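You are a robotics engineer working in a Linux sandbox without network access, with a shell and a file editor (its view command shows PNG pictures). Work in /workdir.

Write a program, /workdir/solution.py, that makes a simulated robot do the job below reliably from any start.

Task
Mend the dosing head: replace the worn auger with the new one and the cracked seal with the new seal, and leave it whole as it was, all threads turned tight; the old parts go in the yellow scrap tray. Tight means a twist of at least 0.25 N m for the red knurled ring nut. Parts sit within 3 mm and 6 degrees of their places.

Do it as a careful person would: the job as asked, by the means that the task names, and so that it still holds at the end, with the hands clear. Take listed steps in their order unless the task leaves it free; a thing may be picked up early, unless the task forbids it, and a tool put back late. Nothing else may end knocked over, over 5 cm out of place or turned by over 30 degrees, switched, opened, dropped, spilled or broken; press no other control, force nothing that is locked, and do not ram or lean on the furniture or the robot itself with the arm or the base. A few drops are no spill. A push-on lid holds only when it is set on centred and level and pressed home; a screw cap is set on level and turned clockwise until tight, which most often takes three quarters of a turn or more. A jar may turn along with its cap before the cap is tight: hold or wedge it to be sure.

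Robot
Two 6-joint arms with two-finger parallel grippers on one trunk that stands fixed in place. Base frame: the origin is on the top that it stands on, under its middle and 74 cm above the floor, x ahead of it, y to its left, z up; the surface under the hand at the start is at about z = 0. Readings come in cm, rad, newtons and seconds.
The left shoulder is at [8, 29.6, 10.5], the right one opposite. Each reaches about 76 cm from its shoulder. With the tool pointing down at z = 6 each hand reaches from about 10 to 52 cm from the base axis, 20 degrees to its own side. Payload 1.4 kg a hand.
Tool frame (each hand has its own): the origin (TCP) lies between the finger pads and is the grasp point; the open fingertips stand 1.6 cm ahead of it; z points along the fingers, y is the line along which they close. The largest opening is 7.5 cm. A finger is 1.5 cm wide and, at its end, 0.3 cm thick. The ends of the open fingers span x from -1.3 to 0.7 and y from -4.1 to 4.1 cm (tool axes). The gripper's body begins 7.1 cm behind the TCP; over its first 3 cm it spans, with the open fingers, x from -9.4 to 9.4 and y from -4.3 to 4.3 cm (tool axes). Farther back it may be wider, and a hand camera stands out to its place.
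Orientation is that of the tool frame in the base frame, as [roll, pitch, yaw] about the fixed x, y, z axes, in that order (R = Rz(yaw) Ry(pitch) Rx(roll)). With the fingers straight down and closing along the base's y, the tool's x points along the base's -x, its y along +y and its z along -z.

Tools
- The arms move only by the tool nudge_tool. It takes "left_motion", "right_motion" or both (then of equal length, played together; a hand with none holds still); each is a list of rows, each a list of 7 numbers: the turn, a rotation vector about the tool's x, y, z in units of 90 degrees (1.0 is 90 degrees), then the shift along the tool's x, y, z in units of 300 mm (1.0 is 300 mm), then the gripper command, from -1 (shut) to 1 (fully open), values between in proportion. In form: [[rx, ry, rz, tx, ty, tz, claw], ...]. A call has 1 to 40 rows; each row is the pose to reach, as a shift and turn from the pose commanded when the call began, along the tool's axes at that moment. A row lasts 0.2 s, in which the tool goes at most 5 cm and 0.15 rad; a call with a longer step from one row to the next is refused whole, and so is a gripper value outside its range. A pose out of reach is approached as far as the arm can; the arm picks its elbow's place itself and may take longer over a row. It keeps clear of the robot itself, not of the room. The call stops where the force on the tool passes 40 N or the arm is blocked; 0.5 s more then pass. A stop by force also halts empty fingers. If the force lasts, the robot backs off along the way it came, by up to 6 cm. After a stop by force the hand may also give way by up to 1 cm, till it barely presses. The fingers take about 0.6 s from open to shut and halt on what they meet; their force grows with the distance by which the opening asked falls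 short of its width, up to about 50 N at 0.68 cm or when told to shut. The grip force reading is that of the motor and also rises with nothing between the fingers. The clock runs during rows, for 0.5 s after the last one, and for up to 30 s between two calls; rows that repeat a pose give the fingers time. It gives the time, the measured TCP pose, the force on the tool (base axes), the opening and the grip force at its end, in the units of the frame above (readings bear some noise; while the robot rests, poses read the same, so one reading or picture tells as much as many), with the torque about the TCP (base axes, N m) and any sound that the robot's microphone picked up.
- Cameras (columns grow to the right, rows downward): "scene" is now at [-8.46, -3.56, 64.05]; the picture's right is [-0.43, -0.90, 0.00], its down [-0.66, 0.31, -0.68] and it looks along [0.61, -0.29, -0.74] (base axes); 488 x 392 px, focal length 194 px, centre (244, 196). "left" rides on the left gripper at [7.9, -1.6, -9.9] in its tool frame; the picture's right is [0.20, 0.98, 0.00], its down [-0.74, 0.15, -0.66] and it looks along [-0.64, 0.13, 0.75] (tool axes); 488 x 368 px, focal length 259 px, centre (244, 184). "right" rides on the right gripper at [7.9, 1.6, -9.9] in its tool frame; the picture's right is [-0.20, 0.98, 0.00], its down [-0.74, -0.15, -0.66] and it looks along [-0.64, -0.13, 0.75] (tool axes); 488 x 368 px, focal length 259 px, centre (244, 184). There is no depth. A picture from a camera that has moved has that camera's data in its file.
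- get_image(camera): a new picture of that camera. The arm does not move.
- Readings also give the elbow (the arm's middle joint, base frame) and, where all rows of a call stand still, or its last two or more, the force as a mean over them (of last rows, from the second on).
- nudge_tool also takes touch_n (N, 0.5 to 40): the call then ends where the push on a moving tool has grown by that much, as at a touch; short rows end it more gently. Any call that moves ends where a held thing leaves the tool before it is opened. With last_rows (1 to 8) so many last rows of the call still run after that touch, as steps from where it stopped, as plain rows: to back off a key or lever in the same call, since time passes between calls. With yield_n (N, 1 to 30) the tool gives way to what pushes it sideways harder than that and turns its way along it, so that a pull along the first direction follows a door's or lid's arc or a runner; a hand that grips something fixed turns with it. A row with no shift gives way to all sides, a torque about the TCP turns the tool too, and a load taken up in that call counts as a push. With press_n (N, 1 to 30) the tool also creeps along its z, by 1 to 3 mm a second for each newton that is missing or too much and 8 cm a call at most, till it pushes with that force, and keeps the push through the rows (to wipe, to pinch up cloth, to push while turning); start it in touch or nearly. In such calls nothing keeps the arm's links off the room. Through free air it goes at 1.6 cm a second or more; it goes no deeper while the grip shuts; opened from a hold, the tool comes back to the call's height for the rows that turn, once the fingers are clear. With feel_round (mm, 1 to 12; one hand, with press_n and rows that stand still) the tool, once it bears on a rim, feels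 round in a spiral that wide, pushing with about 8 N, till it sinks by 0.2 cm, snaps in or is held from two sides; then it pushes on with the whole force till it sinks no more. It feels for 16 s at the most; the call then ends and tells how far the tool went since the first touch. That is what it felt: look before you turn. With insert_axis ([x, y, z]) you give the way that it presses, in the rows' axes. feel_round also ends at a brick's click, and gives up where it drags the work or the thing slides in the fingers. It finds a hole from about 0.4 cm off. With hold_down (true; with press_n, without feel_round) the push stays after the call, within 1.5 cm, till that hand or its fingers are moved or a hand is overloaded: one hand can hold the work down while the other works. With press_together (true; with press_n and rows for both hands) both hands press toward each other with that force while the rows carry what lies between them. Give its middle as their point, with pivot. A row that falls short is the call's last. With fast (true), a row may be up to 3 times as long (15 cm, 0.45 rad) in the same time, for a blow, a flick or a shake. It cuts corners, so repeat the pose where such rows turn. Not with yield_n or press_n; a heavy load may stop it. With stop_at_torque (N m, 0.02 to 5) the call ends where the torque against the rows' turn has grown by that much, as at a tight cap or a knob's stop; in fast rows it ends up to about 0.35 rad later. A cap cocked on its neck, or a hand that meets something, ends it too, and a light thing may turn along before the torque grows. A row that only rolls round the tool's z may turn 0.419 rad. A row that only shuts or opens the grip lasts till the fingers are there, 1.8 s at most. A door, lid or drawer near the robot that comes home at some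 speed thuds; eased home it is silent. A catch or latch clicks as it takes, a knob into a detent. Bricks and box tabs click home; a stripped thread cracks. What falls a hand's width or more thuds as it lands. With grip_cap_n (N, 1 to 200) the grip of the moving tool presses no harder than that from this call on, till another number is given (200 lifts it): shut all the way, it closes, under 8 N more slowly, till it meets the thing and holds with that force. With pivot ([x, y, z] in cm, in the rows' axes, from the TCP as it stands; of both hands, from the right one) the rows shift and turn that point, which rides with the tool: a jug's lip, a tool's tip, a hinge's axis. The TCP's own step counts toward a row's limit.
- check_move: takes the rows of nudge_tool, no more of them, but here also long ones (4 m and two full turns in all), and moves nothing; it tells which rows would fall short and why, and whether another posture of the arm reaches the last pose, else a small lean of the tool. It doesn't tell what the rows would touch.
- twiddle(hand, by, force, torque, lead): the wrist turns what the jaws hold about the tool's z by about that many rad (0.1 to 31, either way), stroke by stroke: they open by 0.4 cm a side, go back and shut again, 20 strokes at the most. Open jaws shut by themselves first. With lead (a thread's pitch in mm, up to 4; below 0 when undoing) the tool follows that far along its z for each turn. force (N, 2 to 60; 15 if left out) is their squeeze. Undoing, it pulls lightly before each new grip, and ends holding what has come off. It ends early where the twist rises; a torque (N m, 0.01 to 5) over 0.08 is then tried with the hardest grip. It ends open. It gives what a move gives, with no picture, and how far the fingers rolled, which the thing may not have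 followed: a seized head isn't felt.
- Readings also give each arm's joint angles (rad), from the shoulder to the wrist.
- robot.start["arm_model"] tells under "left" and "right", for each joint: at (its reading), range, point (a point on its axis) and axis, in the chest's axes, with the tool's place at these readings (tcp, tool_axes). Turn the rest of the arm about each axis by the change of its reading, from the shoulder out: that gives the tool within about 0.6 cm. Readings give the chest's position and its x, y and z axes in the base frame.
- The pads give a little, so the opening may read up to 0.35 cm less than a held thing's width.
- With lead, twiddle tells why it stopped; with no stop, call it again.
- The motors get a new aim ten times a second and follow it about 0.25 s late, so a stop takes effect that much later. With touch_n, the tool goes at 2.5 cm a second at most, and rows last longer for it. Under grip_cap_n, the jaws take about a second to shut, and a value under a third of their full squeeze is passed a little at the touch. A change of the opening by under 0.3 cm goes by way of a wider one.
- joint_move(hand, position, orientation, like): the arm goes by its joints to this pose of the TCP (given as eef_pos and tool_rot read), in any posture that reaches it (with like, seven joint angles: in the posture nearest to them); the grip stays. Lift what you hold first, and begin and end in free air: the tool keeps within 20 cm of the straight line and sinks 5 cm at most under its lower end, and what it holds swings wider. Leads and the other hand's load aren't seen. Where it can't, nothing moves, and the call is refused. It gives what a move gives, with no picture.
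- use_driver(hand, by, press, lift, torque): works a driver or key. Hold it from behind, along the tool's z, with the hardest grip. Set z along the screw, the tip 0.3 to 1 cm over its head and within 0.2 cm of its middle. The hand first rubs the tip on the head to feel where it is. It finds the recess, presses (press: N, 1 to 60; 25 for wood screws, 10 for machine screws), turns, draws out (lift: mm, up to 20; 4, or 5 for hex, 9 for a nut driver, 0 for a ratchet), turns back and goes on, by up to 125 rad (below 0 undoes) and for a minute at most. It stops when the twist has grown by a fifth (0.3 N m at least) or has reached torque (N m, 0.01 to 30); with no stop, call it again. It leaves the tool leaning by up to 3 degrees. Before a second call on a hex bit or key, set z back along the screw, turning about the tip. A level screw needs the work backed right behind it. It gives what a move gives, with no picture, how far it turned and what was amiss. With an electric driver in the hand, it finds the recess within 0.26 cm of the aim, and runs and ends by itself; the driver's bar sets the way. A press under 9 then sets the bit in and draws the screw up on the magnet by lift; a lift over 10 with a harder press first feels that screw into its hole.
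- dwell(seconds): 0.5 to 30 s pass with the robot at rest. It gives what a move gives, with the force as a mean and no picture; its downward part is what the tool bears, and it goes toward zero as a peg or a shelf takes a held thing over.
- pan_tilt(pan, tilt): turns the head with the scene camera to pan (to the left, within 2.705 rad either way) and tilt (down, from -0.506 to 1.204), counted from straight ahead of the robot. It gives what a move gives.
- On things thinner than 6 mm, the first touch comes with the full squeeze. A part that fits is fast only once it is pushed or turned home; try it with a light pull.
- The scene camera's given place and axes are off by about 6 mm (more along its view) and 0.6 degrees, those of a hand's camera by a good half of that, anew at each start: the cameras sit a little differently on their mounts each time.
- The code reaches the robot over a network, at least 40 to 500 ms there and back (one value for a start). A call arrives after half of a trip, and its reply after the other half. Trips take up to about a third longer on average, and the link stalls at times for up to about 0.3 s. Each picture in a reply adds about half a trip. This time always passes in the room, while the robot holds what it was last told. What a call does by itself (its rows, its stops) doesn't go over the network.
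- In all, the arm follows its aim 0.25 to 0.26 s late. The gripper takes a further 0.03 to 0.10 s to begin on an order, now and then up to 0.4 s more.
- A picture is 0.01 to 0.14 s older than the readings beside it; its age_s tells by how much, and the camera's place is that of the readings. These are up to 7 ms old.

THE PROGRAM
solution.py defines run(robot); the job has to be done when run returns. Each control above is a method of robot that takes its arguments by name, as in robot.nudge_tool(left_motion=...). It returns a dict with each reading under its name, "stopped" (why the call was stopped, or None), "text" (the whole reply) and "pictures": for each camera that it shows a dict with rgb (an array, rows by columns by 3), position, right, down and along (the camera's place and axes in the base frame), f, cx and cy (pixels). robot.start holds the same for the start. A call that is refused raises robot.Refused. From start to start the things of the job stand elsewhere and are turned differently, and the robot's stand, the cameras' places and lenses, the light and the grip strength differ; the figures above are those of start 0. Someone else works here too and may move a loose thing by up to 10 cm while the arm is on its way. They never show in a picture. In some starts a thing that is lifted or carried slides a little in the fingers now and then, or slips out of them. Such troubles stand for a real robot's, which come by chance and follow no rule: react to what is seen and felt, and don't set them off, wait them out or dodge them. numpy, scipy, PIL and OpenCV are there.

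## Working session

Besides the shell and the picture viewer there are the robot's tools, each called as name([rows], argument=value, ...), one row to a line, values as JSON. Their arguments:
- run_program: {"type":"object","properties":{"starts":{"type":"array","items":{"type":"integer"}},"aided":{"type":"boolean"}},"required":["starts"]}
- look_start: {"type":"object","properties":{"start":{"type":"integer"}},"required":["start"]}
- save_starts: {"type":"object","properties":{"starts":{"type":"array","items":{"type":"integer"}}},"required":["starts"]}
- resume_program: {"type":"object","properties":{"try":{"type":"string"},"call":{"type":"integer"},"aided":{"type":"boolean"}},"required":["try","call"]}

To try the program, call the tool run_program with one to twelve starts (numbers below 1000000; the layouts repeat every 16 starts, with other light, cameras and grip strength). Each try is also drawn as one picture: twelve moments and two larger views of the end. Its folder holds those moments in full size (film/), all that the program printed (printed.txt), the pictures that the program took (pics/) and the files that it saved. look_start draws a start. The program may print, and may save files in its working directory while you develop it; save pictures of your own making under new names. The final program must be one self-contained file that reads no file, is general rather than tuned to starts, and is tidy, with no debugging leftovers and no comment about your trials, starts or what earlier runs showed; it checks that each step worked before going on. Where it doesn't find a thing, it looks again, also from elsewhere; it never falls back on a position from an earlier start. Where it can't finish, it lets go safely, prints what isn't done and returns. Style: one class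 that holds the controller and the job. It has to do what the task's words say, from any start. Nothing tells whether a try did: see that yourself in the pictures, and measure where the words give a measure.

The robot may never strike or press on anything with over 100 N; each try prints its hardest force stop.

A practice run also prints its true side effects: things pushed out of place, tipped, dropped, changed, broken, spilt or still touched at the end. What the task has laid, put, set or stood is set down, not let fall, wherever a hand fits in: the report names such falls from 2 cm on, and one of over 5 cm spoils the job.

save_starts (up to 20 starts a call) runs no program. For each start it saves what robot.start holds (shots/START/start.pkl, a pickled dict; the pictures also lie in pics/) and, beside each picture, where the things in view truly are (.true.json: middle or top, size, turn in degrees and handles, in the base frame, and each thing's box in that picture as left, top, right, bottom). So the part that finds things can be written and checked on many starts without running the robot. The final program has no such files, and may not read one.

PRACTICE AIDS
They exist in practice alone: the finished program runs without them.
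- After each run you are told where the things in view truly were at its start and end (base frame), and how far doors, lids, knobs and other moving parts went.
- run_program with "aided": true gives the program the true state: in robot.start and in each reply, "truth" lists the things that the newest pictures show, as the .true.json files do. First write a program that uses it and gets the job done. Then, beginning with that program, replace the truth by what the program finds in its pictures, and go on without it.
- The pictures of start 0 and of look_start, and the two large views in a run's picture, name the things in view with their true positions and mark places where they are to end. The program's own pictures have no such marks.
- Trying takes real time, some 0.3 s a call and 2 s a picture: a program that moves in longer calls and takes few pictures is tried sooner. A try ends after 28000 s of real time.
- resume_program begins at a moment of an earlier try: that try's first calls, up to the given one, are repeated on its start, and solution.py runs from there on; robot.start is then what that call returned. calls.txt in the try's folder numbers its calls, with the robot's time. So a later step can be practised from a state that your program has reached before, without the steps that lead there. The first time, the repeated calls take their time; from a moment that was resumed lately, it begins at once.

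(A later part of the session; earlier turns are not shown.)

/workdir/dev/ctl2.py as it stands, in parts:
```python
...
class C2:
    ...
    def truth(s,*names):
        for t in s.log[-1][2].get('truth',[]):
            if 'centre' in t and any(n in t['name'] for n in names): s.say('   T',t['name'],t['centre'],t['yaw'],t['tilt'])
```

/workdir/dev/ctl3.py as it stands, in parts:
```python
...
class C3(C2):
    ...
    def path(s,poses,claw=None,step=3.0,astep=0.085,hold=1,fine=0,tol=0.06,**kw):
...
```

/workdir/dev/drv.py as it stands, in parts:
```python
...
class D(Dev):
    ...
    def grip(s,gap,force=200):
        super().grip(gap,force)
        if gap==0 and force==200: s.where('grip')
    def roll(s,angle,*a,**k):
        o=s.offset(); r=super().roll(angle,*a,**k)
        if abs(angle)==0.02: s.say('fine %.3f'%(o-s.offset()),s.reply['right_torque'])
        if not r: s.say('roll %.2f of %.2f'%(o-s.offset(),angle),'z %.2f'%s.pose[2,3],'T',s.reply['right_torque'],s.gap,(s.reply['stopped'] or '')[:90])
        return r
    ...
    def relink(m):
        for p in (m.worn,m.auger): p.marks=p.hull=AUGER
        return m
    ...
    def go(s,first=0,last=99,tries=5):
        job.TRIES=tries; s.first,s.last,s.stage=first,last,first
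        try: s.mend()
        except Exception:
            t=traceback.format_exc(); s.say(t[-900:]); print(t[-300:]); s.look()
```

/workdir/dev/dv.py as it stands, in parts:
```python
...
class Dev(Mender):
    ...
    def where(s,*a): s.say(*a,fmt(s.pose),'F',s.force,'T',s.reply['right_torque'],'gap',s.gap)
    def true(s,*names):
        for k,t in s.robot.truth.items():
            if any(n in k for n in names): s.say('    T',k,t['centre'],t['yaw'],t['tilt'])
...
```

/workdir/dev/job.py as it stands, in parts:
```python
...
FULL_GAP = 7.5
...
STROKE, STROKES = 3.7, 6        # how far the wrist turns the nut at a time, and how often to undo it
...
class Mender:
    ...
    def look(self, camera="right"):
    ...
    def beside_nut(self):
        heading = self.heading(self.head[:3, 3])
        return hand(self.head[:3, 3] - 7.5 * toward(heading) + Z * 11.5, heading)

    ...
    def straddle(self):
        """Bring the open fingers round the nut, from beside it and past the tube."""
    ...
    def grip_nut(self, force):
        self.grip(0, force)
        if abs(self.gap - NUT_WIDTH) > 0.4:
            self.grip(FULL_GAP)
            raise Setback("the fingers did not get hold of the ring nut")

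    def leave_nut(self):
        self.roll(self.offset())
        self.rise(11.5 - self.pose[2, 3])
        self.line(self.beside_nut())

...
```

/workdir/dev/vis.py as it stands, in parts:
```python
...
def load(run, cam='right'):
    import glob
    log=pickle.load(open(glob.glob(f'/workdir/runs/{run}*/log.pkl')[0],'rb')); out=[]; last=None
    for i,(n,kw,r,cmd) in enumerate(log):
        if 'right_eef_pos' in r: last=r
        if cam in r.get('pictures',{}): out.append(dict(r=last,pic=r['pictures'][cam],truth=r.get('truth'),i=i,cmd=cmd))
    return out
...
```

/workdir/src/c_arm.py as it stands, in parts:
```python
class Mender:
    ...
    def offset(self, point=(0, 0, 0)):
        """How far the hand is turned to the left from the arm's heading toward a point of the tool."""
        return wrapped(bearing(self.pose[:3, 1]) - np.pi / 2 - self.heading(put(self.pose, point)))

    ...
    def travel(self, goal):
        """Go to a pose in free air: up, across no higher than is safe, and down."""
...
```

View /workdir/runs/037_start44/film.png

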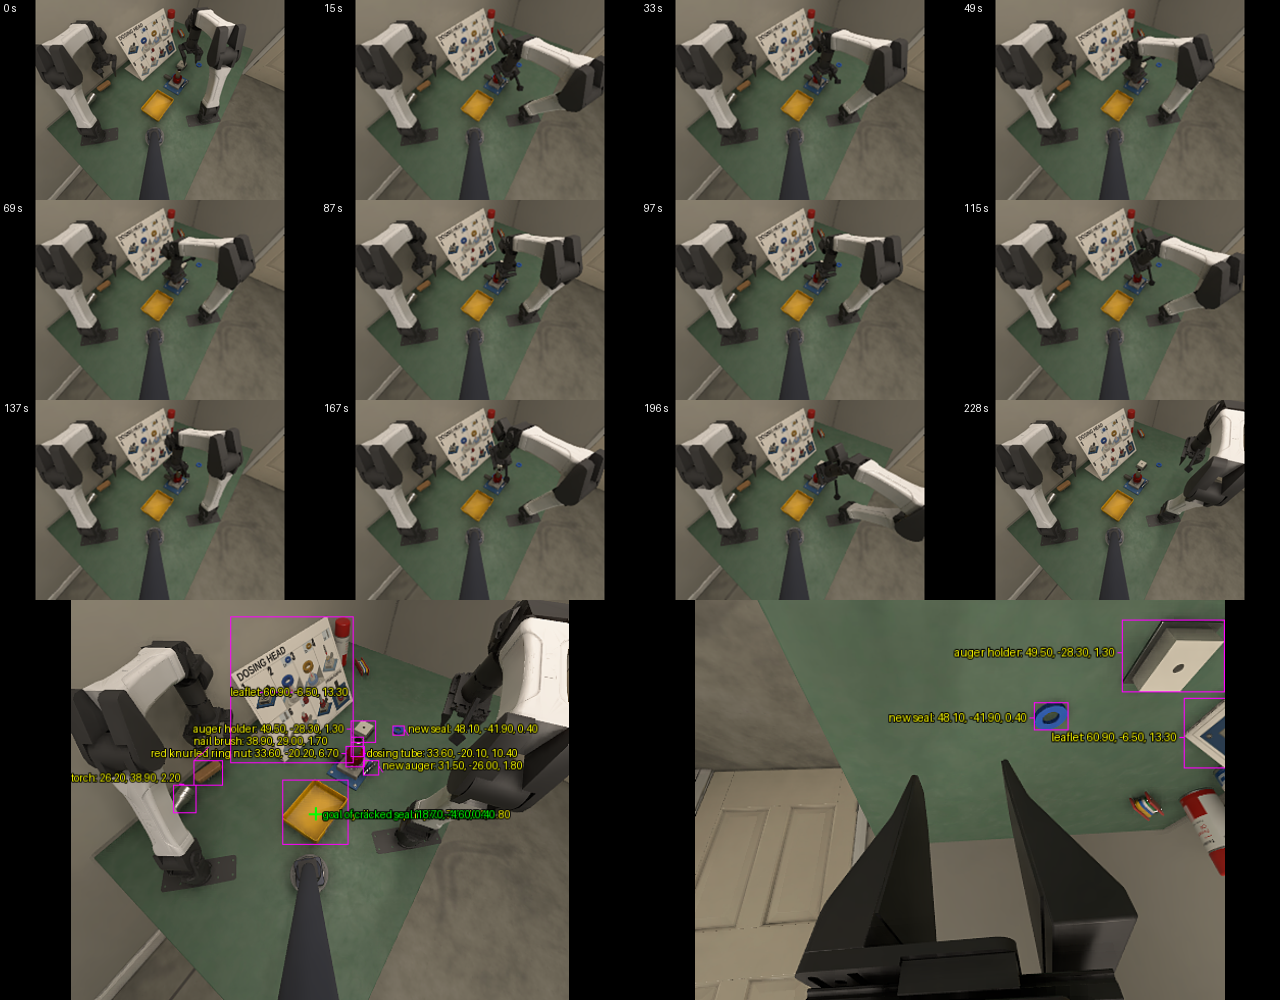

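```bash
cd /workdir/dev; cat > t_nut.py <<'E'
from dv import *
for r in sys.argv[1:]:
    print('==',r)
    for p in sorted(glob.glob(f'/workdir/runs/{r}/view*.pkl')):
        d=pickle.load(open(p,'rb')); v=d['view']
        if v.n<15 or v.n>135: continue
        for k,t in v.truth.items():
            if 'nut' in k or 'tube' in k: print(v.n,k[:12],t['centre'],t['yaw'],t['tilt'],end=' | ')
        print()
E
python t_nut.py 037_start44 037_start45 036_start41 037_start26 037_start48 036_start40 036_start42 036_start49 | grep -v '^$' | cut -c1-160
```

```text
== 037_start44
15 dosing tube [33.6, -20.2, 10.4] -45.0 0 | 15 red knurled  [33.6, -20.2, 6.1] -45.0 0 | 
19 dosing tube [33.6, -20.2, 10.4] -45.0 0 | 19 red knurled  [33.6, -20.2, 6.1] -45.0 0 | 
65 dosing tube [33.6, -20.2, 10.4] -48.0 0 | 65 red knurled  [33.6, -20.2, 6.7] -76.0 0 | 
77 dosing tube [33.6, -20.1, 10.4] -49.0 0 | 77 red knurled  [33.6, -20.2, 6.7] -76.0 0 | 
99 dosing tube [33.6, -20.2, 10.4] -49.0 0 | 99 red knurled  [33.6, -20.2, 6.7] 50.0 0 | 
117 dosing tube [33.6, -20.2, 10.4] -72.0 0 | 117 red knurled  [33.6, -20.2, 6.7] 49.0 0 | 
119 dosing tube [33.6, -20.2, 10.4] -72.0 0 | 119 red knurled  [33.6, -20.2, 6.7] 49.0 0 | 
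130 dosing tube [33.6, -20.2, 10.4] -73.0 0 | 130 red knurled  [33.6, -20.2, 6.7] 49.0 0 | 
== 037_start45
15 dosing tube [33.6, -20.2, 10.4] -45.0 0 | 15 red knurled  [33.6, -20.2, 6.1] -45.0 0 | 
19 dosing tube [33.6, -20.2, 10.4] -45.0 0 | 19 red knurled  [33.6, -20.2, 6.1] -45.0 0 | 
65 dosing tube [33.6, -20.2, 10.4] -46.0 0 | 65 red knurled  [33.6, -20.2, 6.6] -143.0 0 | 
77 dosing tube [33.6, -20.1, 10.4] -42.0 0 | 77 red knurled  [33.6, -20.2, 6.6] -142.0 0 | 
99 dosing tube [33.6, -20.2, 10.4] -44.0 0 | 99 red knurled  [33.6, -20.2, 6.7] -166.0 0 | 
105 dosing tube [33.1, -20.2, 19.8] -42.0 2 | 105 red knurled  [33.0, -20.1, 15.5] -165.0 2 | 
120 dosing tube [25.5, -44.5, 3.6] -101.0 0 | 120 red knurled  [25.4, -44.5, 1.7] 139.0 0 | 
122 dosing tube [25.5, -44.5, 3.6] -101.0 0 | 122 red knurled  [25.4, -44.5, 1.7] 139.0 0 | 
128 dosing tube [25.5, -44.5, 3.6] -101.0 0 | 128 red knurled  [25.4, -44.5, 1.7] 139.0 0 | 
132 dosing tube [25.5, -44.5, 3.6] -101.0 0 | 132 red knurled  [25.4, -44.5, 1.7] 139.0 0 | 
135 dosing tube [25.5, -44.5, 3.6] -101.0 0 | 135 red knurled  [25.4, -44.5, 1.7] 139.0 0 | 
== 036_start41
15 dosing tube [33.6, -20.2, 10.4] -45.0 0 | 15 red knurled  [33.6, -20.2, 6.1] -45.0 0 | 
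19 dosing tube [33.6, -20.2, 10.4] -45.0 0 | 19 red knurled  [33.6, -20.2, 6.1] -45.0 0 | 
64 dosing tube [33.6, -20.2, 10.4] -47.0 0 | 64 red knurled  [33.6, -20.2, 6.7] -81.0 0 | 
71 dosing tube [33.6, -20.1, 10.4] -48.0 0 | 71 red knurled  [33.6, -20.2, 6.7] -81.0 0 | 
77 dosing tube [33.6, -20.1, 10.4] -48.0 0 | 77 red knurled  [33.6, -20.2, 6.7] -81.0 0 | 
98 dosing tube [33.6, -20.2, 10.4] -47.0 0 | 98 red knurled  [33.6, -20.1, 6.7] 41.0 0 | 
104 dosing tube [33.3, -20.1, 19.9] -46.0 2 | 104 red knurled  [33.3, -20.2, 15.6] 41.0 2 | 
113 dosing tube [28.7, -35.7, 3.6] -78.0 0 | 113 red knurled  [28.7, -35.6, 1.7] 10.0 0 | 
120 dosing tube [28.7, -35.7, 3.6] -78.0 0 | 120 red knurled  [28.7, -35.6, 1.7] 10.0 0 | 
122 dosing tube [28.7, -35.7, 3.6] -78.0 0 | 122 red knurled  [28.7, -35.6, 1.7] 10.0 0 | 
127 dosing tube [28.7, -35.7, 3.6] -78.0 0 | 127 red knurled  [28.7, -35.6, 1.7] 10.0 0 | 
130 dosing tube [28.7, -35.7, 3.6] -78.0 0 | 130 red knurled  [28.7, -35.6, 1.7] 10.0 0 | 
132 dosing tube [28.7, -35.7, 3.6] -78.0 0 | 132 red knurled  [28.7, -35.6, 1.7] 10.0 0 | 
== 037_start26
15 dosing tube [33.6, -20.2, 10.4] -45.0 0 | 15 red knurled  [33.6, -20.2, 6.1] -45.0 0 | 
19 dosing tube [33.6, -20.2, 10.4] -45.0 0 | 19 red knurled  [33.6, -20.2, 6.1] -45.0 0 | 
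64 dosing tube [33.6, -20.1, 10.4] -45.0 0 | 64 red knurled  [33.6, -20.1, 6.7] 96.0 0 | 
69 dosing tube [33.1, -20.3, 19.9] -44.0 2 | 69 red knurled  [33.1, -20.3, 15.6] 96.0 2 | 
84 dosing tube [29.6, -35.9, 3.6] -77.0 0 | 84 red knurled  [29.5, -35.9, 1.7] 64.0 0 | 
86 dosing tube [29.6, -35.9, 3.6] -77.0 0 | 86 red knurled  [29.5, -35.9, 1.7] 64.0 0 | 
92 dosing tube [29.6, -35.9, 3.6] -77.0 0 | 92 red knurled  [29.5, -35.9, 1.7] 64.0 0 | 
95 dosing tube [29.6, -35.9, 3.6] -77.0 0 | 95 red knurled  [29.5, -35.9, 1.7] 64.0 0 | 
97 dosing tube [29.6, -35.9, 3.6] -77.0 0 | 97 red knurled  [29.5, -35.9, 1.7] 64.0 0 | 
103 dosing tube [29.6, -35.9, 3.6] -77.0 0 | 103 red knurled  [29.5, -35.9, 1.7] 64.0 0 | 
112 dosing tube [29.6, -35.9, 3.6] -77.0 0 | 112 red knurled  [29.5, -35.9, 1.7] 64.0 0 | 
114 dosing tube [29.6, -35.9, 3.6] -77.0 0 | 114 red knurled  [29.5, -35.9, 1.7] 64.0 0 | 
118 dosing tube [29.6, -35.9, 3.6] -77.0 0 | 118 red knurled  [29.5, -35.9, 1.7] 64.0 0 | 
119 dosing tube [29.6, -35.9, 3.6] -77.0 0 | 119 red knurled  [29.5, -35.9, 1.7] 64.0 0 | 
121 dosing tube [29.6, -35.9, 3.6] -77.0 0 | 121 red knurled  [29.5, -35.9, 1.7] 64.0 0 | 
127 dosing tube [29.6, -35.9, 3.6] -77.0 0 | 127 red knurled  [29.5, -35.9, 1.7] 64.0 0 | 
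130 dosing tube [29.6, -35.9, 3.6] -77.0 0 | 130 red knurled  [29.5, -35.9, 1.7] 64.0 0 | 
132 dosing tube [29.6, -35.9, 3.6] -77.0 0 | 132 red knurled  [29.5, -35.9, 1.7] 64.0 0 | 
== 037_start48
15 dosing tube [40.7, -27.2, 10.4] -45.0 0 | 15 red knurled  [40.7, -27.2, 6.1] -45.0 0 | 
19 dosing tube [40.7, -27.2, 10.4] -45.0 0 | 19 red knurled  [40.7, -27.2, 6.1] -45.0 0 | 
65 dosing tube [40.6, -27.2, 10.4] -48.0 0 | 65 red knurled  [40.6, -27.2, 6.7] 101.0 0 | 
70 dosing tube [40.0, -27.3, 20.2] -48.0 2 | 70 red knurled  [40.0, -27.3, 15.9] 102.0 2 | 
85 dosing tube [36.2, -42.1, 3.6] -75.0 0 | 85 red knurled  [36.2, -42.1, 1.7] 75.0 0 | 
87 dosing tube [36.2, -42.1, 3.6] -75.0 0 | 87 red knurled  [36.2, -42.1, 1.7] 75.0 0 | 
92 dosing tube [36.2, -42.1, 3.6] -75.0 0 | 92 red knurled  [36.2, -42.1, 1.7] 75.0 0 | 
96 dosing tube [36.2, -42.1, 3.6] -75.0 0 | 96 red knurled  [36.2, -42.1, 1.7] 75.0 0 | 
99 dosing tube [36.2, -42.1, 3.6] -75.0 0 | 99 red knurled  [36.2, -42.1, 1.7] 75.0 0 | 
101 dosing tube [36.2, -42.1, 3.6] -75.0 0 | 101 red knurled  [36.2, -42.1, 1.7] 75.0 0 | 
107 dosing tube [36.2, -42.1, 3.6] -75.0 0 | 107 red knurled  [36.2, -42.1, 1.7] 75.0 0 | 
117 dosing tube [36.2, -42.1, 3.6] -75.0 0 | 117 red knurled  [36.2, -42.1, 1.7] 75.0 0 | 
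119 dosing tube [36.2, -42.1, 3.6] -75.0 0 | 119 red knurled  [36.2, -42.1, 1.7] 75.0 0 | 
123 dosing tube [36.2, -42.1, 3.6] -75.0 0 | 123 red knurled  [36.2, -42.1, 1.7] 75.0 0 | 
124 dosing tube [36.2, -42.1, 3.6] -75.0 0 | 124 red knurled  [36.2, -42.1, 1.7] 75.0 0 | 
126 dosing tube [36.2, -42.1, 3.6] -75.0 0 | 126 red knurled  [36.2, -42.1, 1.7] 75.0 0 | 
132 dosing tube [36.2, -42.1, 3.6] -75.0 0 | 132 red knurled  [36.2, -42.1, 1.7] 75.0 0 | 
135 dosing tube [36.2, -42.1, 3.6] -75.0 0 | 135 red knurled  [36.2, -42.1, 1.7] 75.0 0 | 
== 036_start40
15 dosing tube [33.6, -20.2, 10.4] -45.0 0 | 15 red knurled  [33.6, -20.2, 6.1] -45.0 0 | 
19 dosing tube [33.6, -20.2, 10.4] -45.0 0 | 19 red knurled  [33.6, -20.2, 6.1] -45.0 0 | 
64 dosing tube [33.5, -20.1, 10.4] -45.0 0 | 64 red knurled  [33.6, -20.1, 6.7] 102.0 0 | 
70 dosing tube [33.2, -20.2, 19.7] -44.0 2 | 70 red knurled  [33.1, -20.2, 15.4] 102.0 2 | 
79 dosing tube [29.1, -35.9, 3.6] -79.0 0 | 79 red knurled  [29.0, -35.9, 1.7] 69.0 0 | 
86 dosing tube [29.1, -35.9, 3.6] -79.0 0 | 86 red knurled  [29.0, -35.9, 1.7] 69.0 0 | 
88 dosing tube [29.1, -35.9, 3.6] -79.0 0 | 88 red knurled  [29.0, -35.9, 1.7] 69.0 0 | 
94 dosing tube [29.1, -35.9, 3.6] -79.0 0 | 94 red knurled  [29.0, -35.9, 1.7] 69.0 0 | 
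97 dosing tube [29.1, -35.9, 3.6] -79.0 0 | 97 red knurled  [29.0, -35.9, 1.7] 69.0 0 | 
99 dosing tube [29.1, -35.9, 3.6] -79.0 0 | 99 red knurled  [29.0, -35.9, 1.7] 69.0 0 | 
104 dosing tube [29.1, -35.9, 3.6] -79.0 0 | 104 red knurled  [29.0, -35.9, 1.7] 69.0 0 | 
112 dosing tube [29.1, -35.9, 3.6] -79.0 0 | 112 red knurled  [29.0, -35.9, 1.7] 69.0 0 | 
115 dosing tube [29.1, -35.9, 3.6] -79.0 0 | 115 red knurled  [29.0, -35.9, 1.7] 69.0 0 | 
117 dosing tube [29.1, -35.9, 3.6] -79.0 0 | 117 red knurled  [29.0, -35.9, 1.7] 69.0 0 | 
121 dosing tube [29.1, -35.9, 3.6] -79.0 0 | 121 red knurled  [29.0, -35.9, 1.7] 69.0 0 | 
122 dosing tube [29.1, -35.9, 3.6] -79.0 0 | 122 red knurled  [29.0, -35.9, 1.7] 69.0 0 | 
124 dosing tube [29.1, -35.9, 3.6] -79.0 0 | 124 red knurled  [29.0, -35.9, 1.7] 69.0 0 | 
130 dosing tube [29.1, -35.9, 3.6] -79.0 0 | 130 red knurled  [29.0, -35.9, 1.7] 69.0 0 | 
133 dosing tube [29.1, -35.9, 3.6] -79.0 0 | 133 red knurled  [29.0, -35.9, 1.7] 69.0 0 | 
135 dosing tube [29.1, -35.9, 3.6] -79.0 0 | 135 red knurled  [29.0, -35.9, 1.7] 69.0 0 | 
== 036_start42
15 dosing tube [33.6, -20.2, 10.4] -45.0 0 | 15 red knurled  [33.6, -20.2, 6.1] -45.0 0 | 
19 dosing tube [33.6, -20.2, 10.4] -45.0 0 | 19 red knurled  [33.6, -20.2, 6.1] -45.0 0 | 
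63 dosing tube [33.6, -20.1, 10.4] -45.0 0 | 63 red knurled  [33.6, -20.1, 6.7] 57.0 0 | 
68 dosing tube [33.1, -20.4, 19.7] -44.0 2 | 68 red knurled  [33.0, -20.4, 15.3] 57.0 2 | 
77 dosing tube [29.7, -35.9, 3.6] -78.0 0 | 77 red knurled  [29.6, -35.8, 1.7] 20.0 0 | 
84 dosing tube [29.7, -35.9, 3.6] -78.0 0 | 84 red knurled  [29.6, -35.8, 1.7] 20.0 0 | 
86 dosing tube [29.7, -35.9, 3.6] -78.0 0 | 86 red knurled  [29.6, -35.8, 1.7] 20.0 0 | 
92 dosing tube [29.7, -35.9, 3.6] -78.0 0 | 92 red knurled  [29.6, -35.8, 1.7] 20.0 0 | 
95 dosing tube [29.7, -35.9, 3.6] -78.0 0 | 95 red knurled  [29.6, -35.8, 1.7] 20.0 0 | 
97 dosing tube [29.7, -35.9, 3.6] -78.0 0 | 97 red knurled  [29.6, -35.8, 1.7] 20.0 0 | 
102 dosing tube [29.7, -35.9, 3.6] -78.0 0 | 102 red knurled  [29.6, -35.8, 1.7] 20.0 0 | 
109 dosing tube [29.7, -35.9, 3.6] -78.0 0 | 109 red knurled  [29.6, -35.8, 1.7] 20.0 0 | 
112 dosing tube [29.7, -35.9, 3.6] -78.0 0 | 112 red knurled  [29.6, -35.8, 1.7] 20.0 0 | 
114 dosing tube [29.7, -35.9, 3.6] -78.0 0 | 114 red knurled  [29.6, -35.8, 1.7] 20.0 0 | 
119 dosing tube [29.7, -35.9, 3.6] -78.0 0 | 119 red knurled  [29.6, -35.8, 1.7] 20.0 0 | 
120 dosing tube [29.7, -35.9, 3.6] -78.0 0 | 120 red knurled  [29.6, -35.8, 1.7] 20.0 0 | 
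122 dosing tube [29.7, -35.9, 3.6] -78.0 0 | 122 red knurled  [29.6, -35.8, 1.7] 20.0 0 | 
128 dosing tube [29.7, -35.9, 3.6] -78.0 0 | 128 red knurled  [29.6, -35.8, 1.7] 20.0 0 | 
131 dosing tube [29.7, -35.9, 3.6] -78.0 0 | 131 red knurled  [29.6, -35.8, 1.7] 20.0 0 | 
133 dosing tube [29.7, -35.9, 3.6] -78.0 0 | 133 red knurled  [29.6, -35.8, 1.7] 20.0 0 | 
== 036_start49
15 dosing tube [33.6, -20.2, 10.4] -45.0 0 | 15 red knurled  [33.6, -20.2, 6.1] -45.0 0 | 
19 dosing tube [33.6, -20.2, 10.4] -45.0 0 | 19 red knurled  [33.6, -20.2, 6.1] -45.0 0 | 
64 dosing tube [33.6, -20.1, 10.4] -45.0 0 | 64 red knurled  [33.6, -20.1, 6.7] 49.0 0 | 
69 dosing tube [33.1, -20.3, 20.0] -45.0 2 | 69 red knurled  [33.1, -20.3, 15.7] 48.0 2 | 
78 dosing tube [31.2, -35.7, 3.6] -80.0 0 | 78 red knurled  [31.2, -35.6, 1.7] 11.0 0 | 
85 dosing tube [31.2, -35.7, 3.6] -80.0 0 | 85 red knurled  [31.2, -35.6, 1.7] 11.0 0 | 
87 dosing tube [31.2, -35.7, 3.6] -80.0 0 | 87 red knurled  [31.2, -35.6, 1.7] 11.0 0 | 
94 dosing tube [31.2, -35.7, 3.6] -80.0 0 | 94 red knurled  [31.2, -35.6, 1.7] 11.0 0 | 
97 dosing tube [31.2, -35.7, 3.6] -80.0 0 | 97 red knurled  [31.2, -35.6, 1.7] 11.0 0 | 
99 dosing tube [31.2, -35.7, 3.6] -80.0 0 | 99 red knurled  [31.2, -35.6, 1.7] 11.0 0 | 
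105 dosing tube [31.2, -35.7, 3.6] -80.0 0 | 105 red knurled  [31.2, -35.6, 1.7] 11.0 0 | 
112 dosing tube [31.2, -35.7, 3.6] -80.0 0 | 112 red knurled  [31.2, -35.6, 1.7] 11.0 0 | 
115 dosing tube [31.2, -35.7, 3.6] -80.0 0 | 115 red knurled  [31.2, -35.6, 1.7] 11.0 0 | 
117 dosing tube [31.2, -35.7, 3.6] -80.0 0 | 117 red knurled  [31.2, -35.6, 1.7] 11.0 0 | 
121 dosing tube [31.2, -35.7, 3.6] -80.0 0 | 121 red knurled  [31.2, -35.6, 1.7] 11.0 0 | 
122 dosing tube [31.2, -35.7, 3.6] -80.0 0 | 122 red knurled  [31.2, -35.6, 1.7] 11.0 0 | 
124 dosing tube [31.2, -35.7, 3.6] -80.0 0 | 124 red knurled  [31.2, -35.6, 1.7] 11.0 0 | 
131 dosing tube [31.2, -35.7, 3.6] -80.0 0 | 131 red knurled  [31.2, -35.6, 1.7] 11.0 0 | 
134 dosing tube [31.2, -35.7, 3.6] -80.0 0 | 134 red knurled  [31.2, -35.6, 1.7] 11.0 0 | 
```

```bash
cd /workdir; cat > solution.py <<'E'
import sys; sys.path.insert(0, '/workdir/dev')
from drv import *
class E(D):
    def unscrew(s):
        s.grip(FULL_GAP); s.travel(s.beside_nut()); s.straddle()
        for i in range(7):
            s.roll(s.offset() + STROKE / 2)
            s.grip_nut(30); s.where('gripped')
            for k in range(3):
                ok=s.roll(-STROKE/3); s.where('  part',k); s.look(); s.true('nut')
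            s.grip(FULL_GAP); s.look(); s.true('nut')
        s.leave_nut()
def run(robot):
    m=E(robot,'/workdir/runs/037_start44/state_1.pkl').relink(); m.go(1,2,1)
E
```

```text
(no output)
```

resume_program(try="037_start44", call=15, aided=true)

```text
start 44: the program ran to its end; ended at 174 s after 117 calls; force stops 0; side effects: none; picture: runs/038_start44/film.png
truly, at the start (base frame, cm): new seal middle [48.1, -41.9, 0.4], turned 60.0 degrees; dosing tube middle [33.6, -20.2, 10.4], turned -45.0 degrees; new auger middle [31.5, -26.0, 1.8], turned -145.0 degrees; red knurled ring nut middle [33.6, -20.2, 6.1], turned -45.0 degrees; yellow scrap tray top [18.7, -4.6, 0.4], turned -45.0 degrees; nail brush middle [38.9, 29.0, 1.7], turned -53.0 degrees; auger holder middle [49.5, -28.3, 1.3], turned -45.0 degrees; torch middle [26.2, 38.9, 2.2], turned -31.0 degrees; leaflet middle [60.9, -6.5, 13.3], turned -49.0 degrees; yellow scrap tray middle [18.7, -4.6, 1.8], turned -45.0 degrees
truly, at the end (base frame, cm): new seal middle [48.1, -41.9, 0.4], turned 60.0 degrees; brass backing ring middle [33.6, -20.1, 6.4], turned -46.0 degrees; dosing tube middle [28.8, -34.8, 3.6], turned -87.0 degrees; new auger middle [31.5, -26.0, 1.8], turned -145.0 degrees; red knurled ring nut middle [28.7, -34.9, 1.7], turned -170.0 degrees; worn auger middle [33.6, -20.1, 9.5], turned -45.0 degrees; yellow scrap tray top [18.7, -4.6, 0.4], turned -45.0 degrees; nail brush middle [38.9, 29.0, 1.7], turned -53.0 degrees; torch middle [26.2, 38.9, 2.2], turned -31.0 degrees; auger holder middle [49.5, -28.3, 1.3], turned -45.0 degrees; yellow scrap tray middle [18.7, -4.6, 1.8], turned -45.0 degrees; leaflet middle [60.9, -6.5, 13.3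], turned -49.0 degrees
The dosing head is mended.
```

```bash
cd /workdir; cat runs/038_start44/dev.txt | sed 's/|z [^>]*>/>/; s/red knurled ring nut//' | awk '{printf "%s", $0; if ($0 ~ / T  /) printf "\n"; else printf " ;"}' | cut -c1-230; tail -12 runs/038_start44/moves.txt | cut -c1-170
```

```text
19 33s sight_plate -> <33.51 -20.58 0.21> ;26 45s gripped <33.67 -19.82 8.20> F [1.11 1.35 0.15] T [-0.01, -0.27, -0.1] gap 5.73 ;27 46s   part 0 <32.98 -20.25 8.29> F [-0.9  1.5 -0.6] T [-0.24, 0.1, -0.02] gap 5.71 ;28 46s     T 
29 48s   part 1 <33.29 -21.01 8.31> F [-0.1 -0.9  0. ] T [-0.05, -0.22, -0.09] gap 5.71 ;30 48s     T  [33.6, -20.2, 6.2] 93.0 0
31 50s   part 2 <34.14 -21.01 8.39> F [ 1.4 -1.9  0.3] T [0.23, -0.31, -0.05] gap 5.71 ;32 50s     T  [33.6, -20.2, 6.2] 163.0 0
35 52s     T  [33.6, -20.2, 6.2] 164.0 0
38 57s gripped <33.76 -20.37 7.93> F [1.42 1.06 0.75] T [-0.1, -0.24, 0.01] gap 5.71 ;39 59s   part 0 <33.43 -20.49 7.99> F [-1.3  2.1  0.6] T [-0.3, 0.25, -0.06] gap 5.72 ;40 59s     T  [33.6, -20.2, 6.2] -146.0 0
41 61s   part 1 <33.60 -20.68 8.07> F [-0.4  1.   2.1] T [-0.15, -0.28, -0.08] gap 5.72 ;42 61s     T  [33.6, -20.2, 6.3] -76.0 0
43 62s   part 2 <33.92 -20.64 8.04> F [-0.4  0.6  0.8] T [0.25, -0.52, -0.06] gap 5.73 ;44 62s     T  [33.6, -20.2, 6.3] -6.0 0
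47 65s     T  [33.6, -20.2, 6.3] -6.0 0
50 70s gripped <33.72 -20.23 7.94> F [1.71 0.71 0.8 ] T [-0.01, -0.21, -0.05] gap 5.7 ;51 72s   part 0 <33.33 -20.41 7.98> F [-0.8  0.9  0. ] T [-0.04, 0.08, -0.07] gap 5.7 ;52 72s     T  [33.6, -20.2, 6.3] 43.0 0
53 74s   part 1 <33.57 -20.74 8.03> F [ 0.7 -0.4 -0.6] T [-0.05, -0.22, -0.09] gap 5.7 ;54 74s     T  [33.6, -20.2, 6.4] 114.0 0
55 75s   part 2 <33.96 -20.69 8.07> F [ 0.  -1.2  0.6] T [0.34, -0.49, -0.06] gap 5.7 ;56 75s     T  [33.6, -20.2, 6.4] -175.0 0
59 78s     T  [33.6, -20.2, 6.4] -177.0 0
62 83s gripped <33.76 -20.10 7.91> F [1.87 0.85 0.5 ] T [-0.01, 0.03, 0.05] gap 5.67 ;63 85s   part 0 <33.26 -20.34 8.03> F [-1.1  0.4  0.2] T [-0.21, 0.25, -0.07] gap 5.68 ;64 85s     T  [33.6, -20.2, 6.4] -131.0 0
65 86s   part 1 <33.47 -20.79 8.11> F [-1.  -2.4  0.6] T [0.11, -0.07, -0.09] gap 5.67 ;66 86s     T  [33.6, -20.2, 6.5] -61.0 0
67 88s   part 2 <34.03 -20.79 8.10> F [ 0.3 -1.4  1. ] T [0.32, -0.69, -0.07] gap 5.67 ;68 88s     T  [33.6, -20.2, 6.5] 8.0 0
71 90s     T  [33.6, -20.2, 6.5] 4.0 0
74 96s gripped <33.76 -19.92 7.96> F [1.7  0.3  0.74] T [-0.02, 0.15, 0.09] gap 5.76 ;75 98s   part 0 <33.23 -20.24 7.97> F [-1.6  1.2  0.1] T [-0.45, 0.28, -0.05] gap 5.76 ;76 98s     T  [33.6, -20.2, 6.5] 56.0 0
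77 100s   part 1 <33.39 -20.86 8.07> F [-2.6 -2.   0. ] T [-0.14, -0.24, -0.09] gap 5.76 ;78 100s     T  [33.6, -20.2, 6.6] 126.0 0
79 101s   part 2 <34.05 -20.88 8.05> F [-1.  -1.8  0. ] T [0.26, -0.62, -0.08] gap 5.76 ;80 101s     T  [33.6, -20.2, 6.6] -164.0 0
83 104s     T  [33.6, -20.2, 6.6] -169.0 0
86 109s gripped <33.83 -19.85 7.91> F [1.55 0.21 1.28] T [-0.06, 0.23, 0.02] gap 5.69 ;87 110s   part 0 <33.18 -20.21 7.96> F [-1.9 -0.5  0.1] T [-0.06, 0.15, -0.12] gap 5.68 ;88 110s     T  [33.6, -20.2, 6.6] -115.0 0
89 112s   part 1 <33.38 -20.87 8.03> F [-0.1 -0.7  3.2] T [0.04, 0.02, -0.02] gap 5.68 ;90 112s     T  [33.6, -20.1, 6.7] -44.0 0
91 114s   part 2 <34.13 -20.85 8.01> F [ 1.1 -2.   1.1] T [-0.03, -0.05, -0.05] gap 5.68 ;92 114s     T  [33.6, -20.1, 6.7] 26.0 1
95 116s     T  [33.6, -20.1, 6.7] 19.0 0
98 122s gripped <33.89 -20.14 7.91> F [0.74 0.13 0.39] T [0.02, 0.02, 0.01] gap 5.64 ;99 123s   part 0 <33.50 -20.35 7.93> F [-2.7 -0.1  0.6] T [-0.02, 0.02, -0.03] gap 5.64 ;100 123s     T  [33.6, -20.2, 6.7] 87.0 1
101 125s   part 1 <33.64 -20.67 8.05> F [-2.  -0.3 -0.3] T [-0.02, 0.0, -0.02] gap 5.64 ;102 125s     T  [33.6, -20.1, 6.8] 157.0 2
103 126s   part 2 <34.03 -20.66 7.99> F [ 0.1 -0.9  2.8] T [0.07, -0.02, -0.05] gap 5.64 ;104 126s     T  [33.6, -20.1, 6.7] -132.0 2
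107 129s     T  [33.6, -20.1, 6.7] -142.0 0
120 151s grip <34.46 -20.34 12.65> F [-0.09 -1.32  0.5 ] T [0.01, 0.01, 0.07] gap 2.6 ;123 156s hold False <4.82 -0.00 6.70> -> <4.82 -0.00 6.70|z -0.53 0.00 -0.85|x@-123> ;128 167s touch 3 [-2.16  1.09 -0.07] F [-3.   2.1 12.7] T
120 nudge_tool 151s [34.3, -19.9, 12.25] [3.07, 0.546, 3.028] F [-0.09, -1.32, 0.5] T [0.01, 0.01, 0.07] gap 2.6 57.3 
121 nudge_tool 153s [34.24, -20.06, 13.56] [3.063, 0.543, 2.851] F [-1.2, -1.2, -4.8] T [0.0, -0.06, 0.0] gap 2.59 56.3 
122 nudge_tool 156s [34.17, -19.79, 21.06] [3.07, 0.534, 2.848] F [-1.4, -0.6, -3.9] T [0.01, -0.05, -0.02] gap 2.59 57.1 
124 nudge_tool 161s [29.36, -36.11, 9.0] [3.07, 0.523, 2.612] F [1.44, -1.28, -1.14] T [-0.01, 0.03, 0.04] gap 2.59 57.4 
125 nudge_tool 164s [29.52, -35.78, 5.49] [3.06, 0.525, 2.593] F [-0.9, 1.6, 1.3] T [0.01, 0.07, -0.04] gap 2.59 57.2 
126 nudge_tool 165s [30.04, -36.06, 5.46] [3.058, 0.541, 2.597] F [-1.0, 1.6, 0.3] T [0.04, 0.08, -0.04] gap 2.59 57.3 
127 nudge_tool 166s [30.25, -36.08, 5.41] [3.051, 0.56, 2.597] F [-2.4, 1.2, 11.9] T [-0.1, 0.3, -0.09] gap 2.59 56.9 
128 nudge_tool 167s [30.38, -36.09, 5.42] [3.051, 0.567, 2.596] F [-3.0, 2.1, 12.7] T [-0.13, 0.3, -0.08] gap 2.64 56.8 
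129 nudge_tool 168s [29.45, -35.23, 5.63] [3.007, 0.609, 2.433] F [0.5, -1.1, 0.1] T [-0.05, -0.12, 0.02] gap 2.64 56.7 
130 nudge_tool 169s [29.37, -35.21, 5.68] [2.995, 0.607, 2.396] F [1.06, -0.93, 0.18] T [0.01, 0.0, 0.01] gap 4.0 0.1 
131 nudge_tool 171s [27.26, -33.72, 10.28] [2.951, 0.609, 2.204] F [-0.8, -0.6, -1.2] T [0.0, -0.03, 0.04] gap 4.0 0.0 
132 nudge_tool 174s [23.46, -39.66, 20.82] [3.066, 0.337, 2.36] F [-0.47, 1.46, -1.86] T [-0.04, -0.02, -0.07] gap 4.0 0.1 
```

```bash
cd /workdir; grep -E "^(9[0-9]|1[01][0-9]|120) " runs/038_start44/moves.txt | cut -c1-330; python - <<'E'
import pickle,numpy as np
d=pickle.load(open('/workdir/runs/037_start44/state_1.pkl','rb')) if 0 else None
import glob
s=pickle.load(open(sorted(glob.glob('/workdir/shots/*/start.pkl'))[0],'rb')); print(s['arm_model']['right']['range']); print([k for k in s])
E
```

```text
91 nudge_tool 114s [33.65, -20.82, 7.61] [3.115, -0.017, -1.161] F [1.1, -2.0, 1.1] T [-0.03, -0.05, -0.05] gap 5.68 27.2 
93 nudge_tool 115s [33.51, -20.89, 7.62] [3.13, -0.021, -1.262] F [-0.4, -2.3, 0.0] T [-0.04, -0.01, -0.01] gap 5.68 27.5 
94 nudge_tool 116s [33.34, -20.63, 7.52] [3.131, -0.009, -1.29] F [-0.94, -1.74, -0.61] T [0.02, 0.01, 0.05] gap 7.46 0.2 
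96 nudge_tool 119s [33.5, -20.03, 7.6] [-3.129, 0.0, 1.605] F [1.7, 0.5, 3.1] T [-0.02, -0.04, 0.03] gap 7.46 0.0 
97 nudge_tool 120s [34.0, -19.93, 7.62] [-3.131, 0.0, 1.485] F [1.3, 0.2, 0.7] T [0.01, 0.03, 0.02] gap 7.46 0.0 
98 nudge_tool 122s [33.93, -19.95, 7.62] [-3.124, 0.0, 1.463] F [0.74, 0.13, 0.39] T [0.02, 0.02, 0.01] gap 5.64 28.1 
99 nudge_tool 123s [33.4, -19.93, 7.65] [-3.142, -0.016, 2.646] F [-2.7, -0.1, 0.6] T [-0.02, 0.02, -0.03] gap 5.64 28.6 
101 nudge_tool 125s [33.23, -20.32, 7.71] [3.129, -0.028, -2.41] F [-2.0, -0.3, -0.3] T [-0.02, 0.0, -0.02] gap 5.64 28.3 
103 nudge_tool 126s [33.54, -20.62, 7.59] [3.105, -0.007, -1.183] F [0.1, -0.9, 2.8] T [0.07, -0.02, -0.05] gap 5.64 28.0 
105 nudge_tool 128s [33.39, -20.62, 7.58] [3.122, -0.009, -1.309] F [-1.7, -1.2, 0.4] T [-0.01, 0.08, -0.01] gap 5.64 28.7 
106 nudge_tool 129s [33.45, -20.56, 7.52] [3.128, -0.009, -1.335] F [-2.0, -1.6, -0.35] T [-0.02, 0.0, -0.01] gap 7.46 0.1 
108 nudge_tool 131s [33.85, -20.32, 7.58] [-3.136, 0.014, -2.836] F [-1.7, -1.6, -0.6] T [0.03, -0.03, 0.02] gap 7.47 0.4 
109 nudge_tool 132s [34.17, -19.56, 11.01] [3.14, 0.04, -2.986] F [-0.1, 0.9, -1.9] T [0.03, 0.0, -0.02] gap 7.43 0.1 
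110 nudge_tool 134s [26.21, -20.84, 10.96] [3.117, 0.001, -3.063] F [1.7, 0.2, 2.3] T [-0.02, -0.02, -0.01] gap 7.43 0.1 
111 nudge_tool 135s [26.27, -19.51, 10.87] [3.11, 0.009, 3.072] F [1.6, 1.1, 0.6] T [-0.04, 0.0, 0.03] gap 7.43 0.1 
112 nudge_tool 136s [26.3, -19.35, 10.88] [3.108, 0.01, 3.044] F [1.07, -0.36, 0.13] T [-0.04, 0.01, -0.01] gap 5.04 0.1 
113 nudge_tool 140s [33.76, -19.96, 16.26] [3.093, 0.538, -3.065] F [1.77, 0.89, 1.43] T [0.01, 0.03, -0.03] gap 5.04 0.0 
115 nudge_tool 142s [33.99, -19.8, 12.3] [3.079, 0.538, -3.067] F [2.5, -0.1, 1.9] T [0.01, 0.05, -0.05] gap 5.04 0.0 
116 nudge_tool 144s [33.93, -19.92, 12.39] [3.084, 0.534, -3.074] F [-0.1, -0.2, 0.9] T [0.0, 0.07, 0.0] gap 5.04 0.2 
117 nudge_tool 146s [33.97, -19.84, 12.34] [3.087, 0.53, -3.067] F [1.0, -0.1, 1.1] T [0.0, 0.04, 0.02] gap 5.04 0.0 
118 nudge_tool 148s [34.02, -19.85, 12.36] [3.082, 0.534, -3.076] F [0.1, -0.5, 2.0] T [-0.01, 0.06, 0.07] gap 5.04 0.0 
119 nudge_tool 149s [34.17, -19.58, 12.23] [3.058, 0.538, 3.058] F [-0.9, -1.2, -0.5] T [-0.01, -0.01, 0.04] gap 5.04 0.1 
120 nudge_tool 151s [34.3, -19.9, 12.25] [3.07, 0.546, 3.028] F [-0.09, -1.32, 0.5] T [0.01, 0.01, 0.07] gap 2.6 57.3 
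[[-2.58309, 3.01942], [-1.53589, 2.05949], [0.0, 0.0], [0.03491, 3.05433], [-1.53589, 1.53589], [0.03491, 3.10669], [-2.05949, 2.05949]]
['stopped', 'text', 'time_s', 'left_eef_pos', 'left_tool_rot', 'left_wrist_force', 'left_torque', 'left_finger_gap', 'left_finger_force', 'left_joint angles', 'left_elbow', 'right_eef_pos', 'right_tool_rot', 'right_wrist_force', 'right_torque', 'right_finger_gap', 'right_finger_force', 'right_joint angles', 'right_elbow', 'chest position', 'chest axes', 'head pan, tilt', 'pictures', 'arm_model']
```

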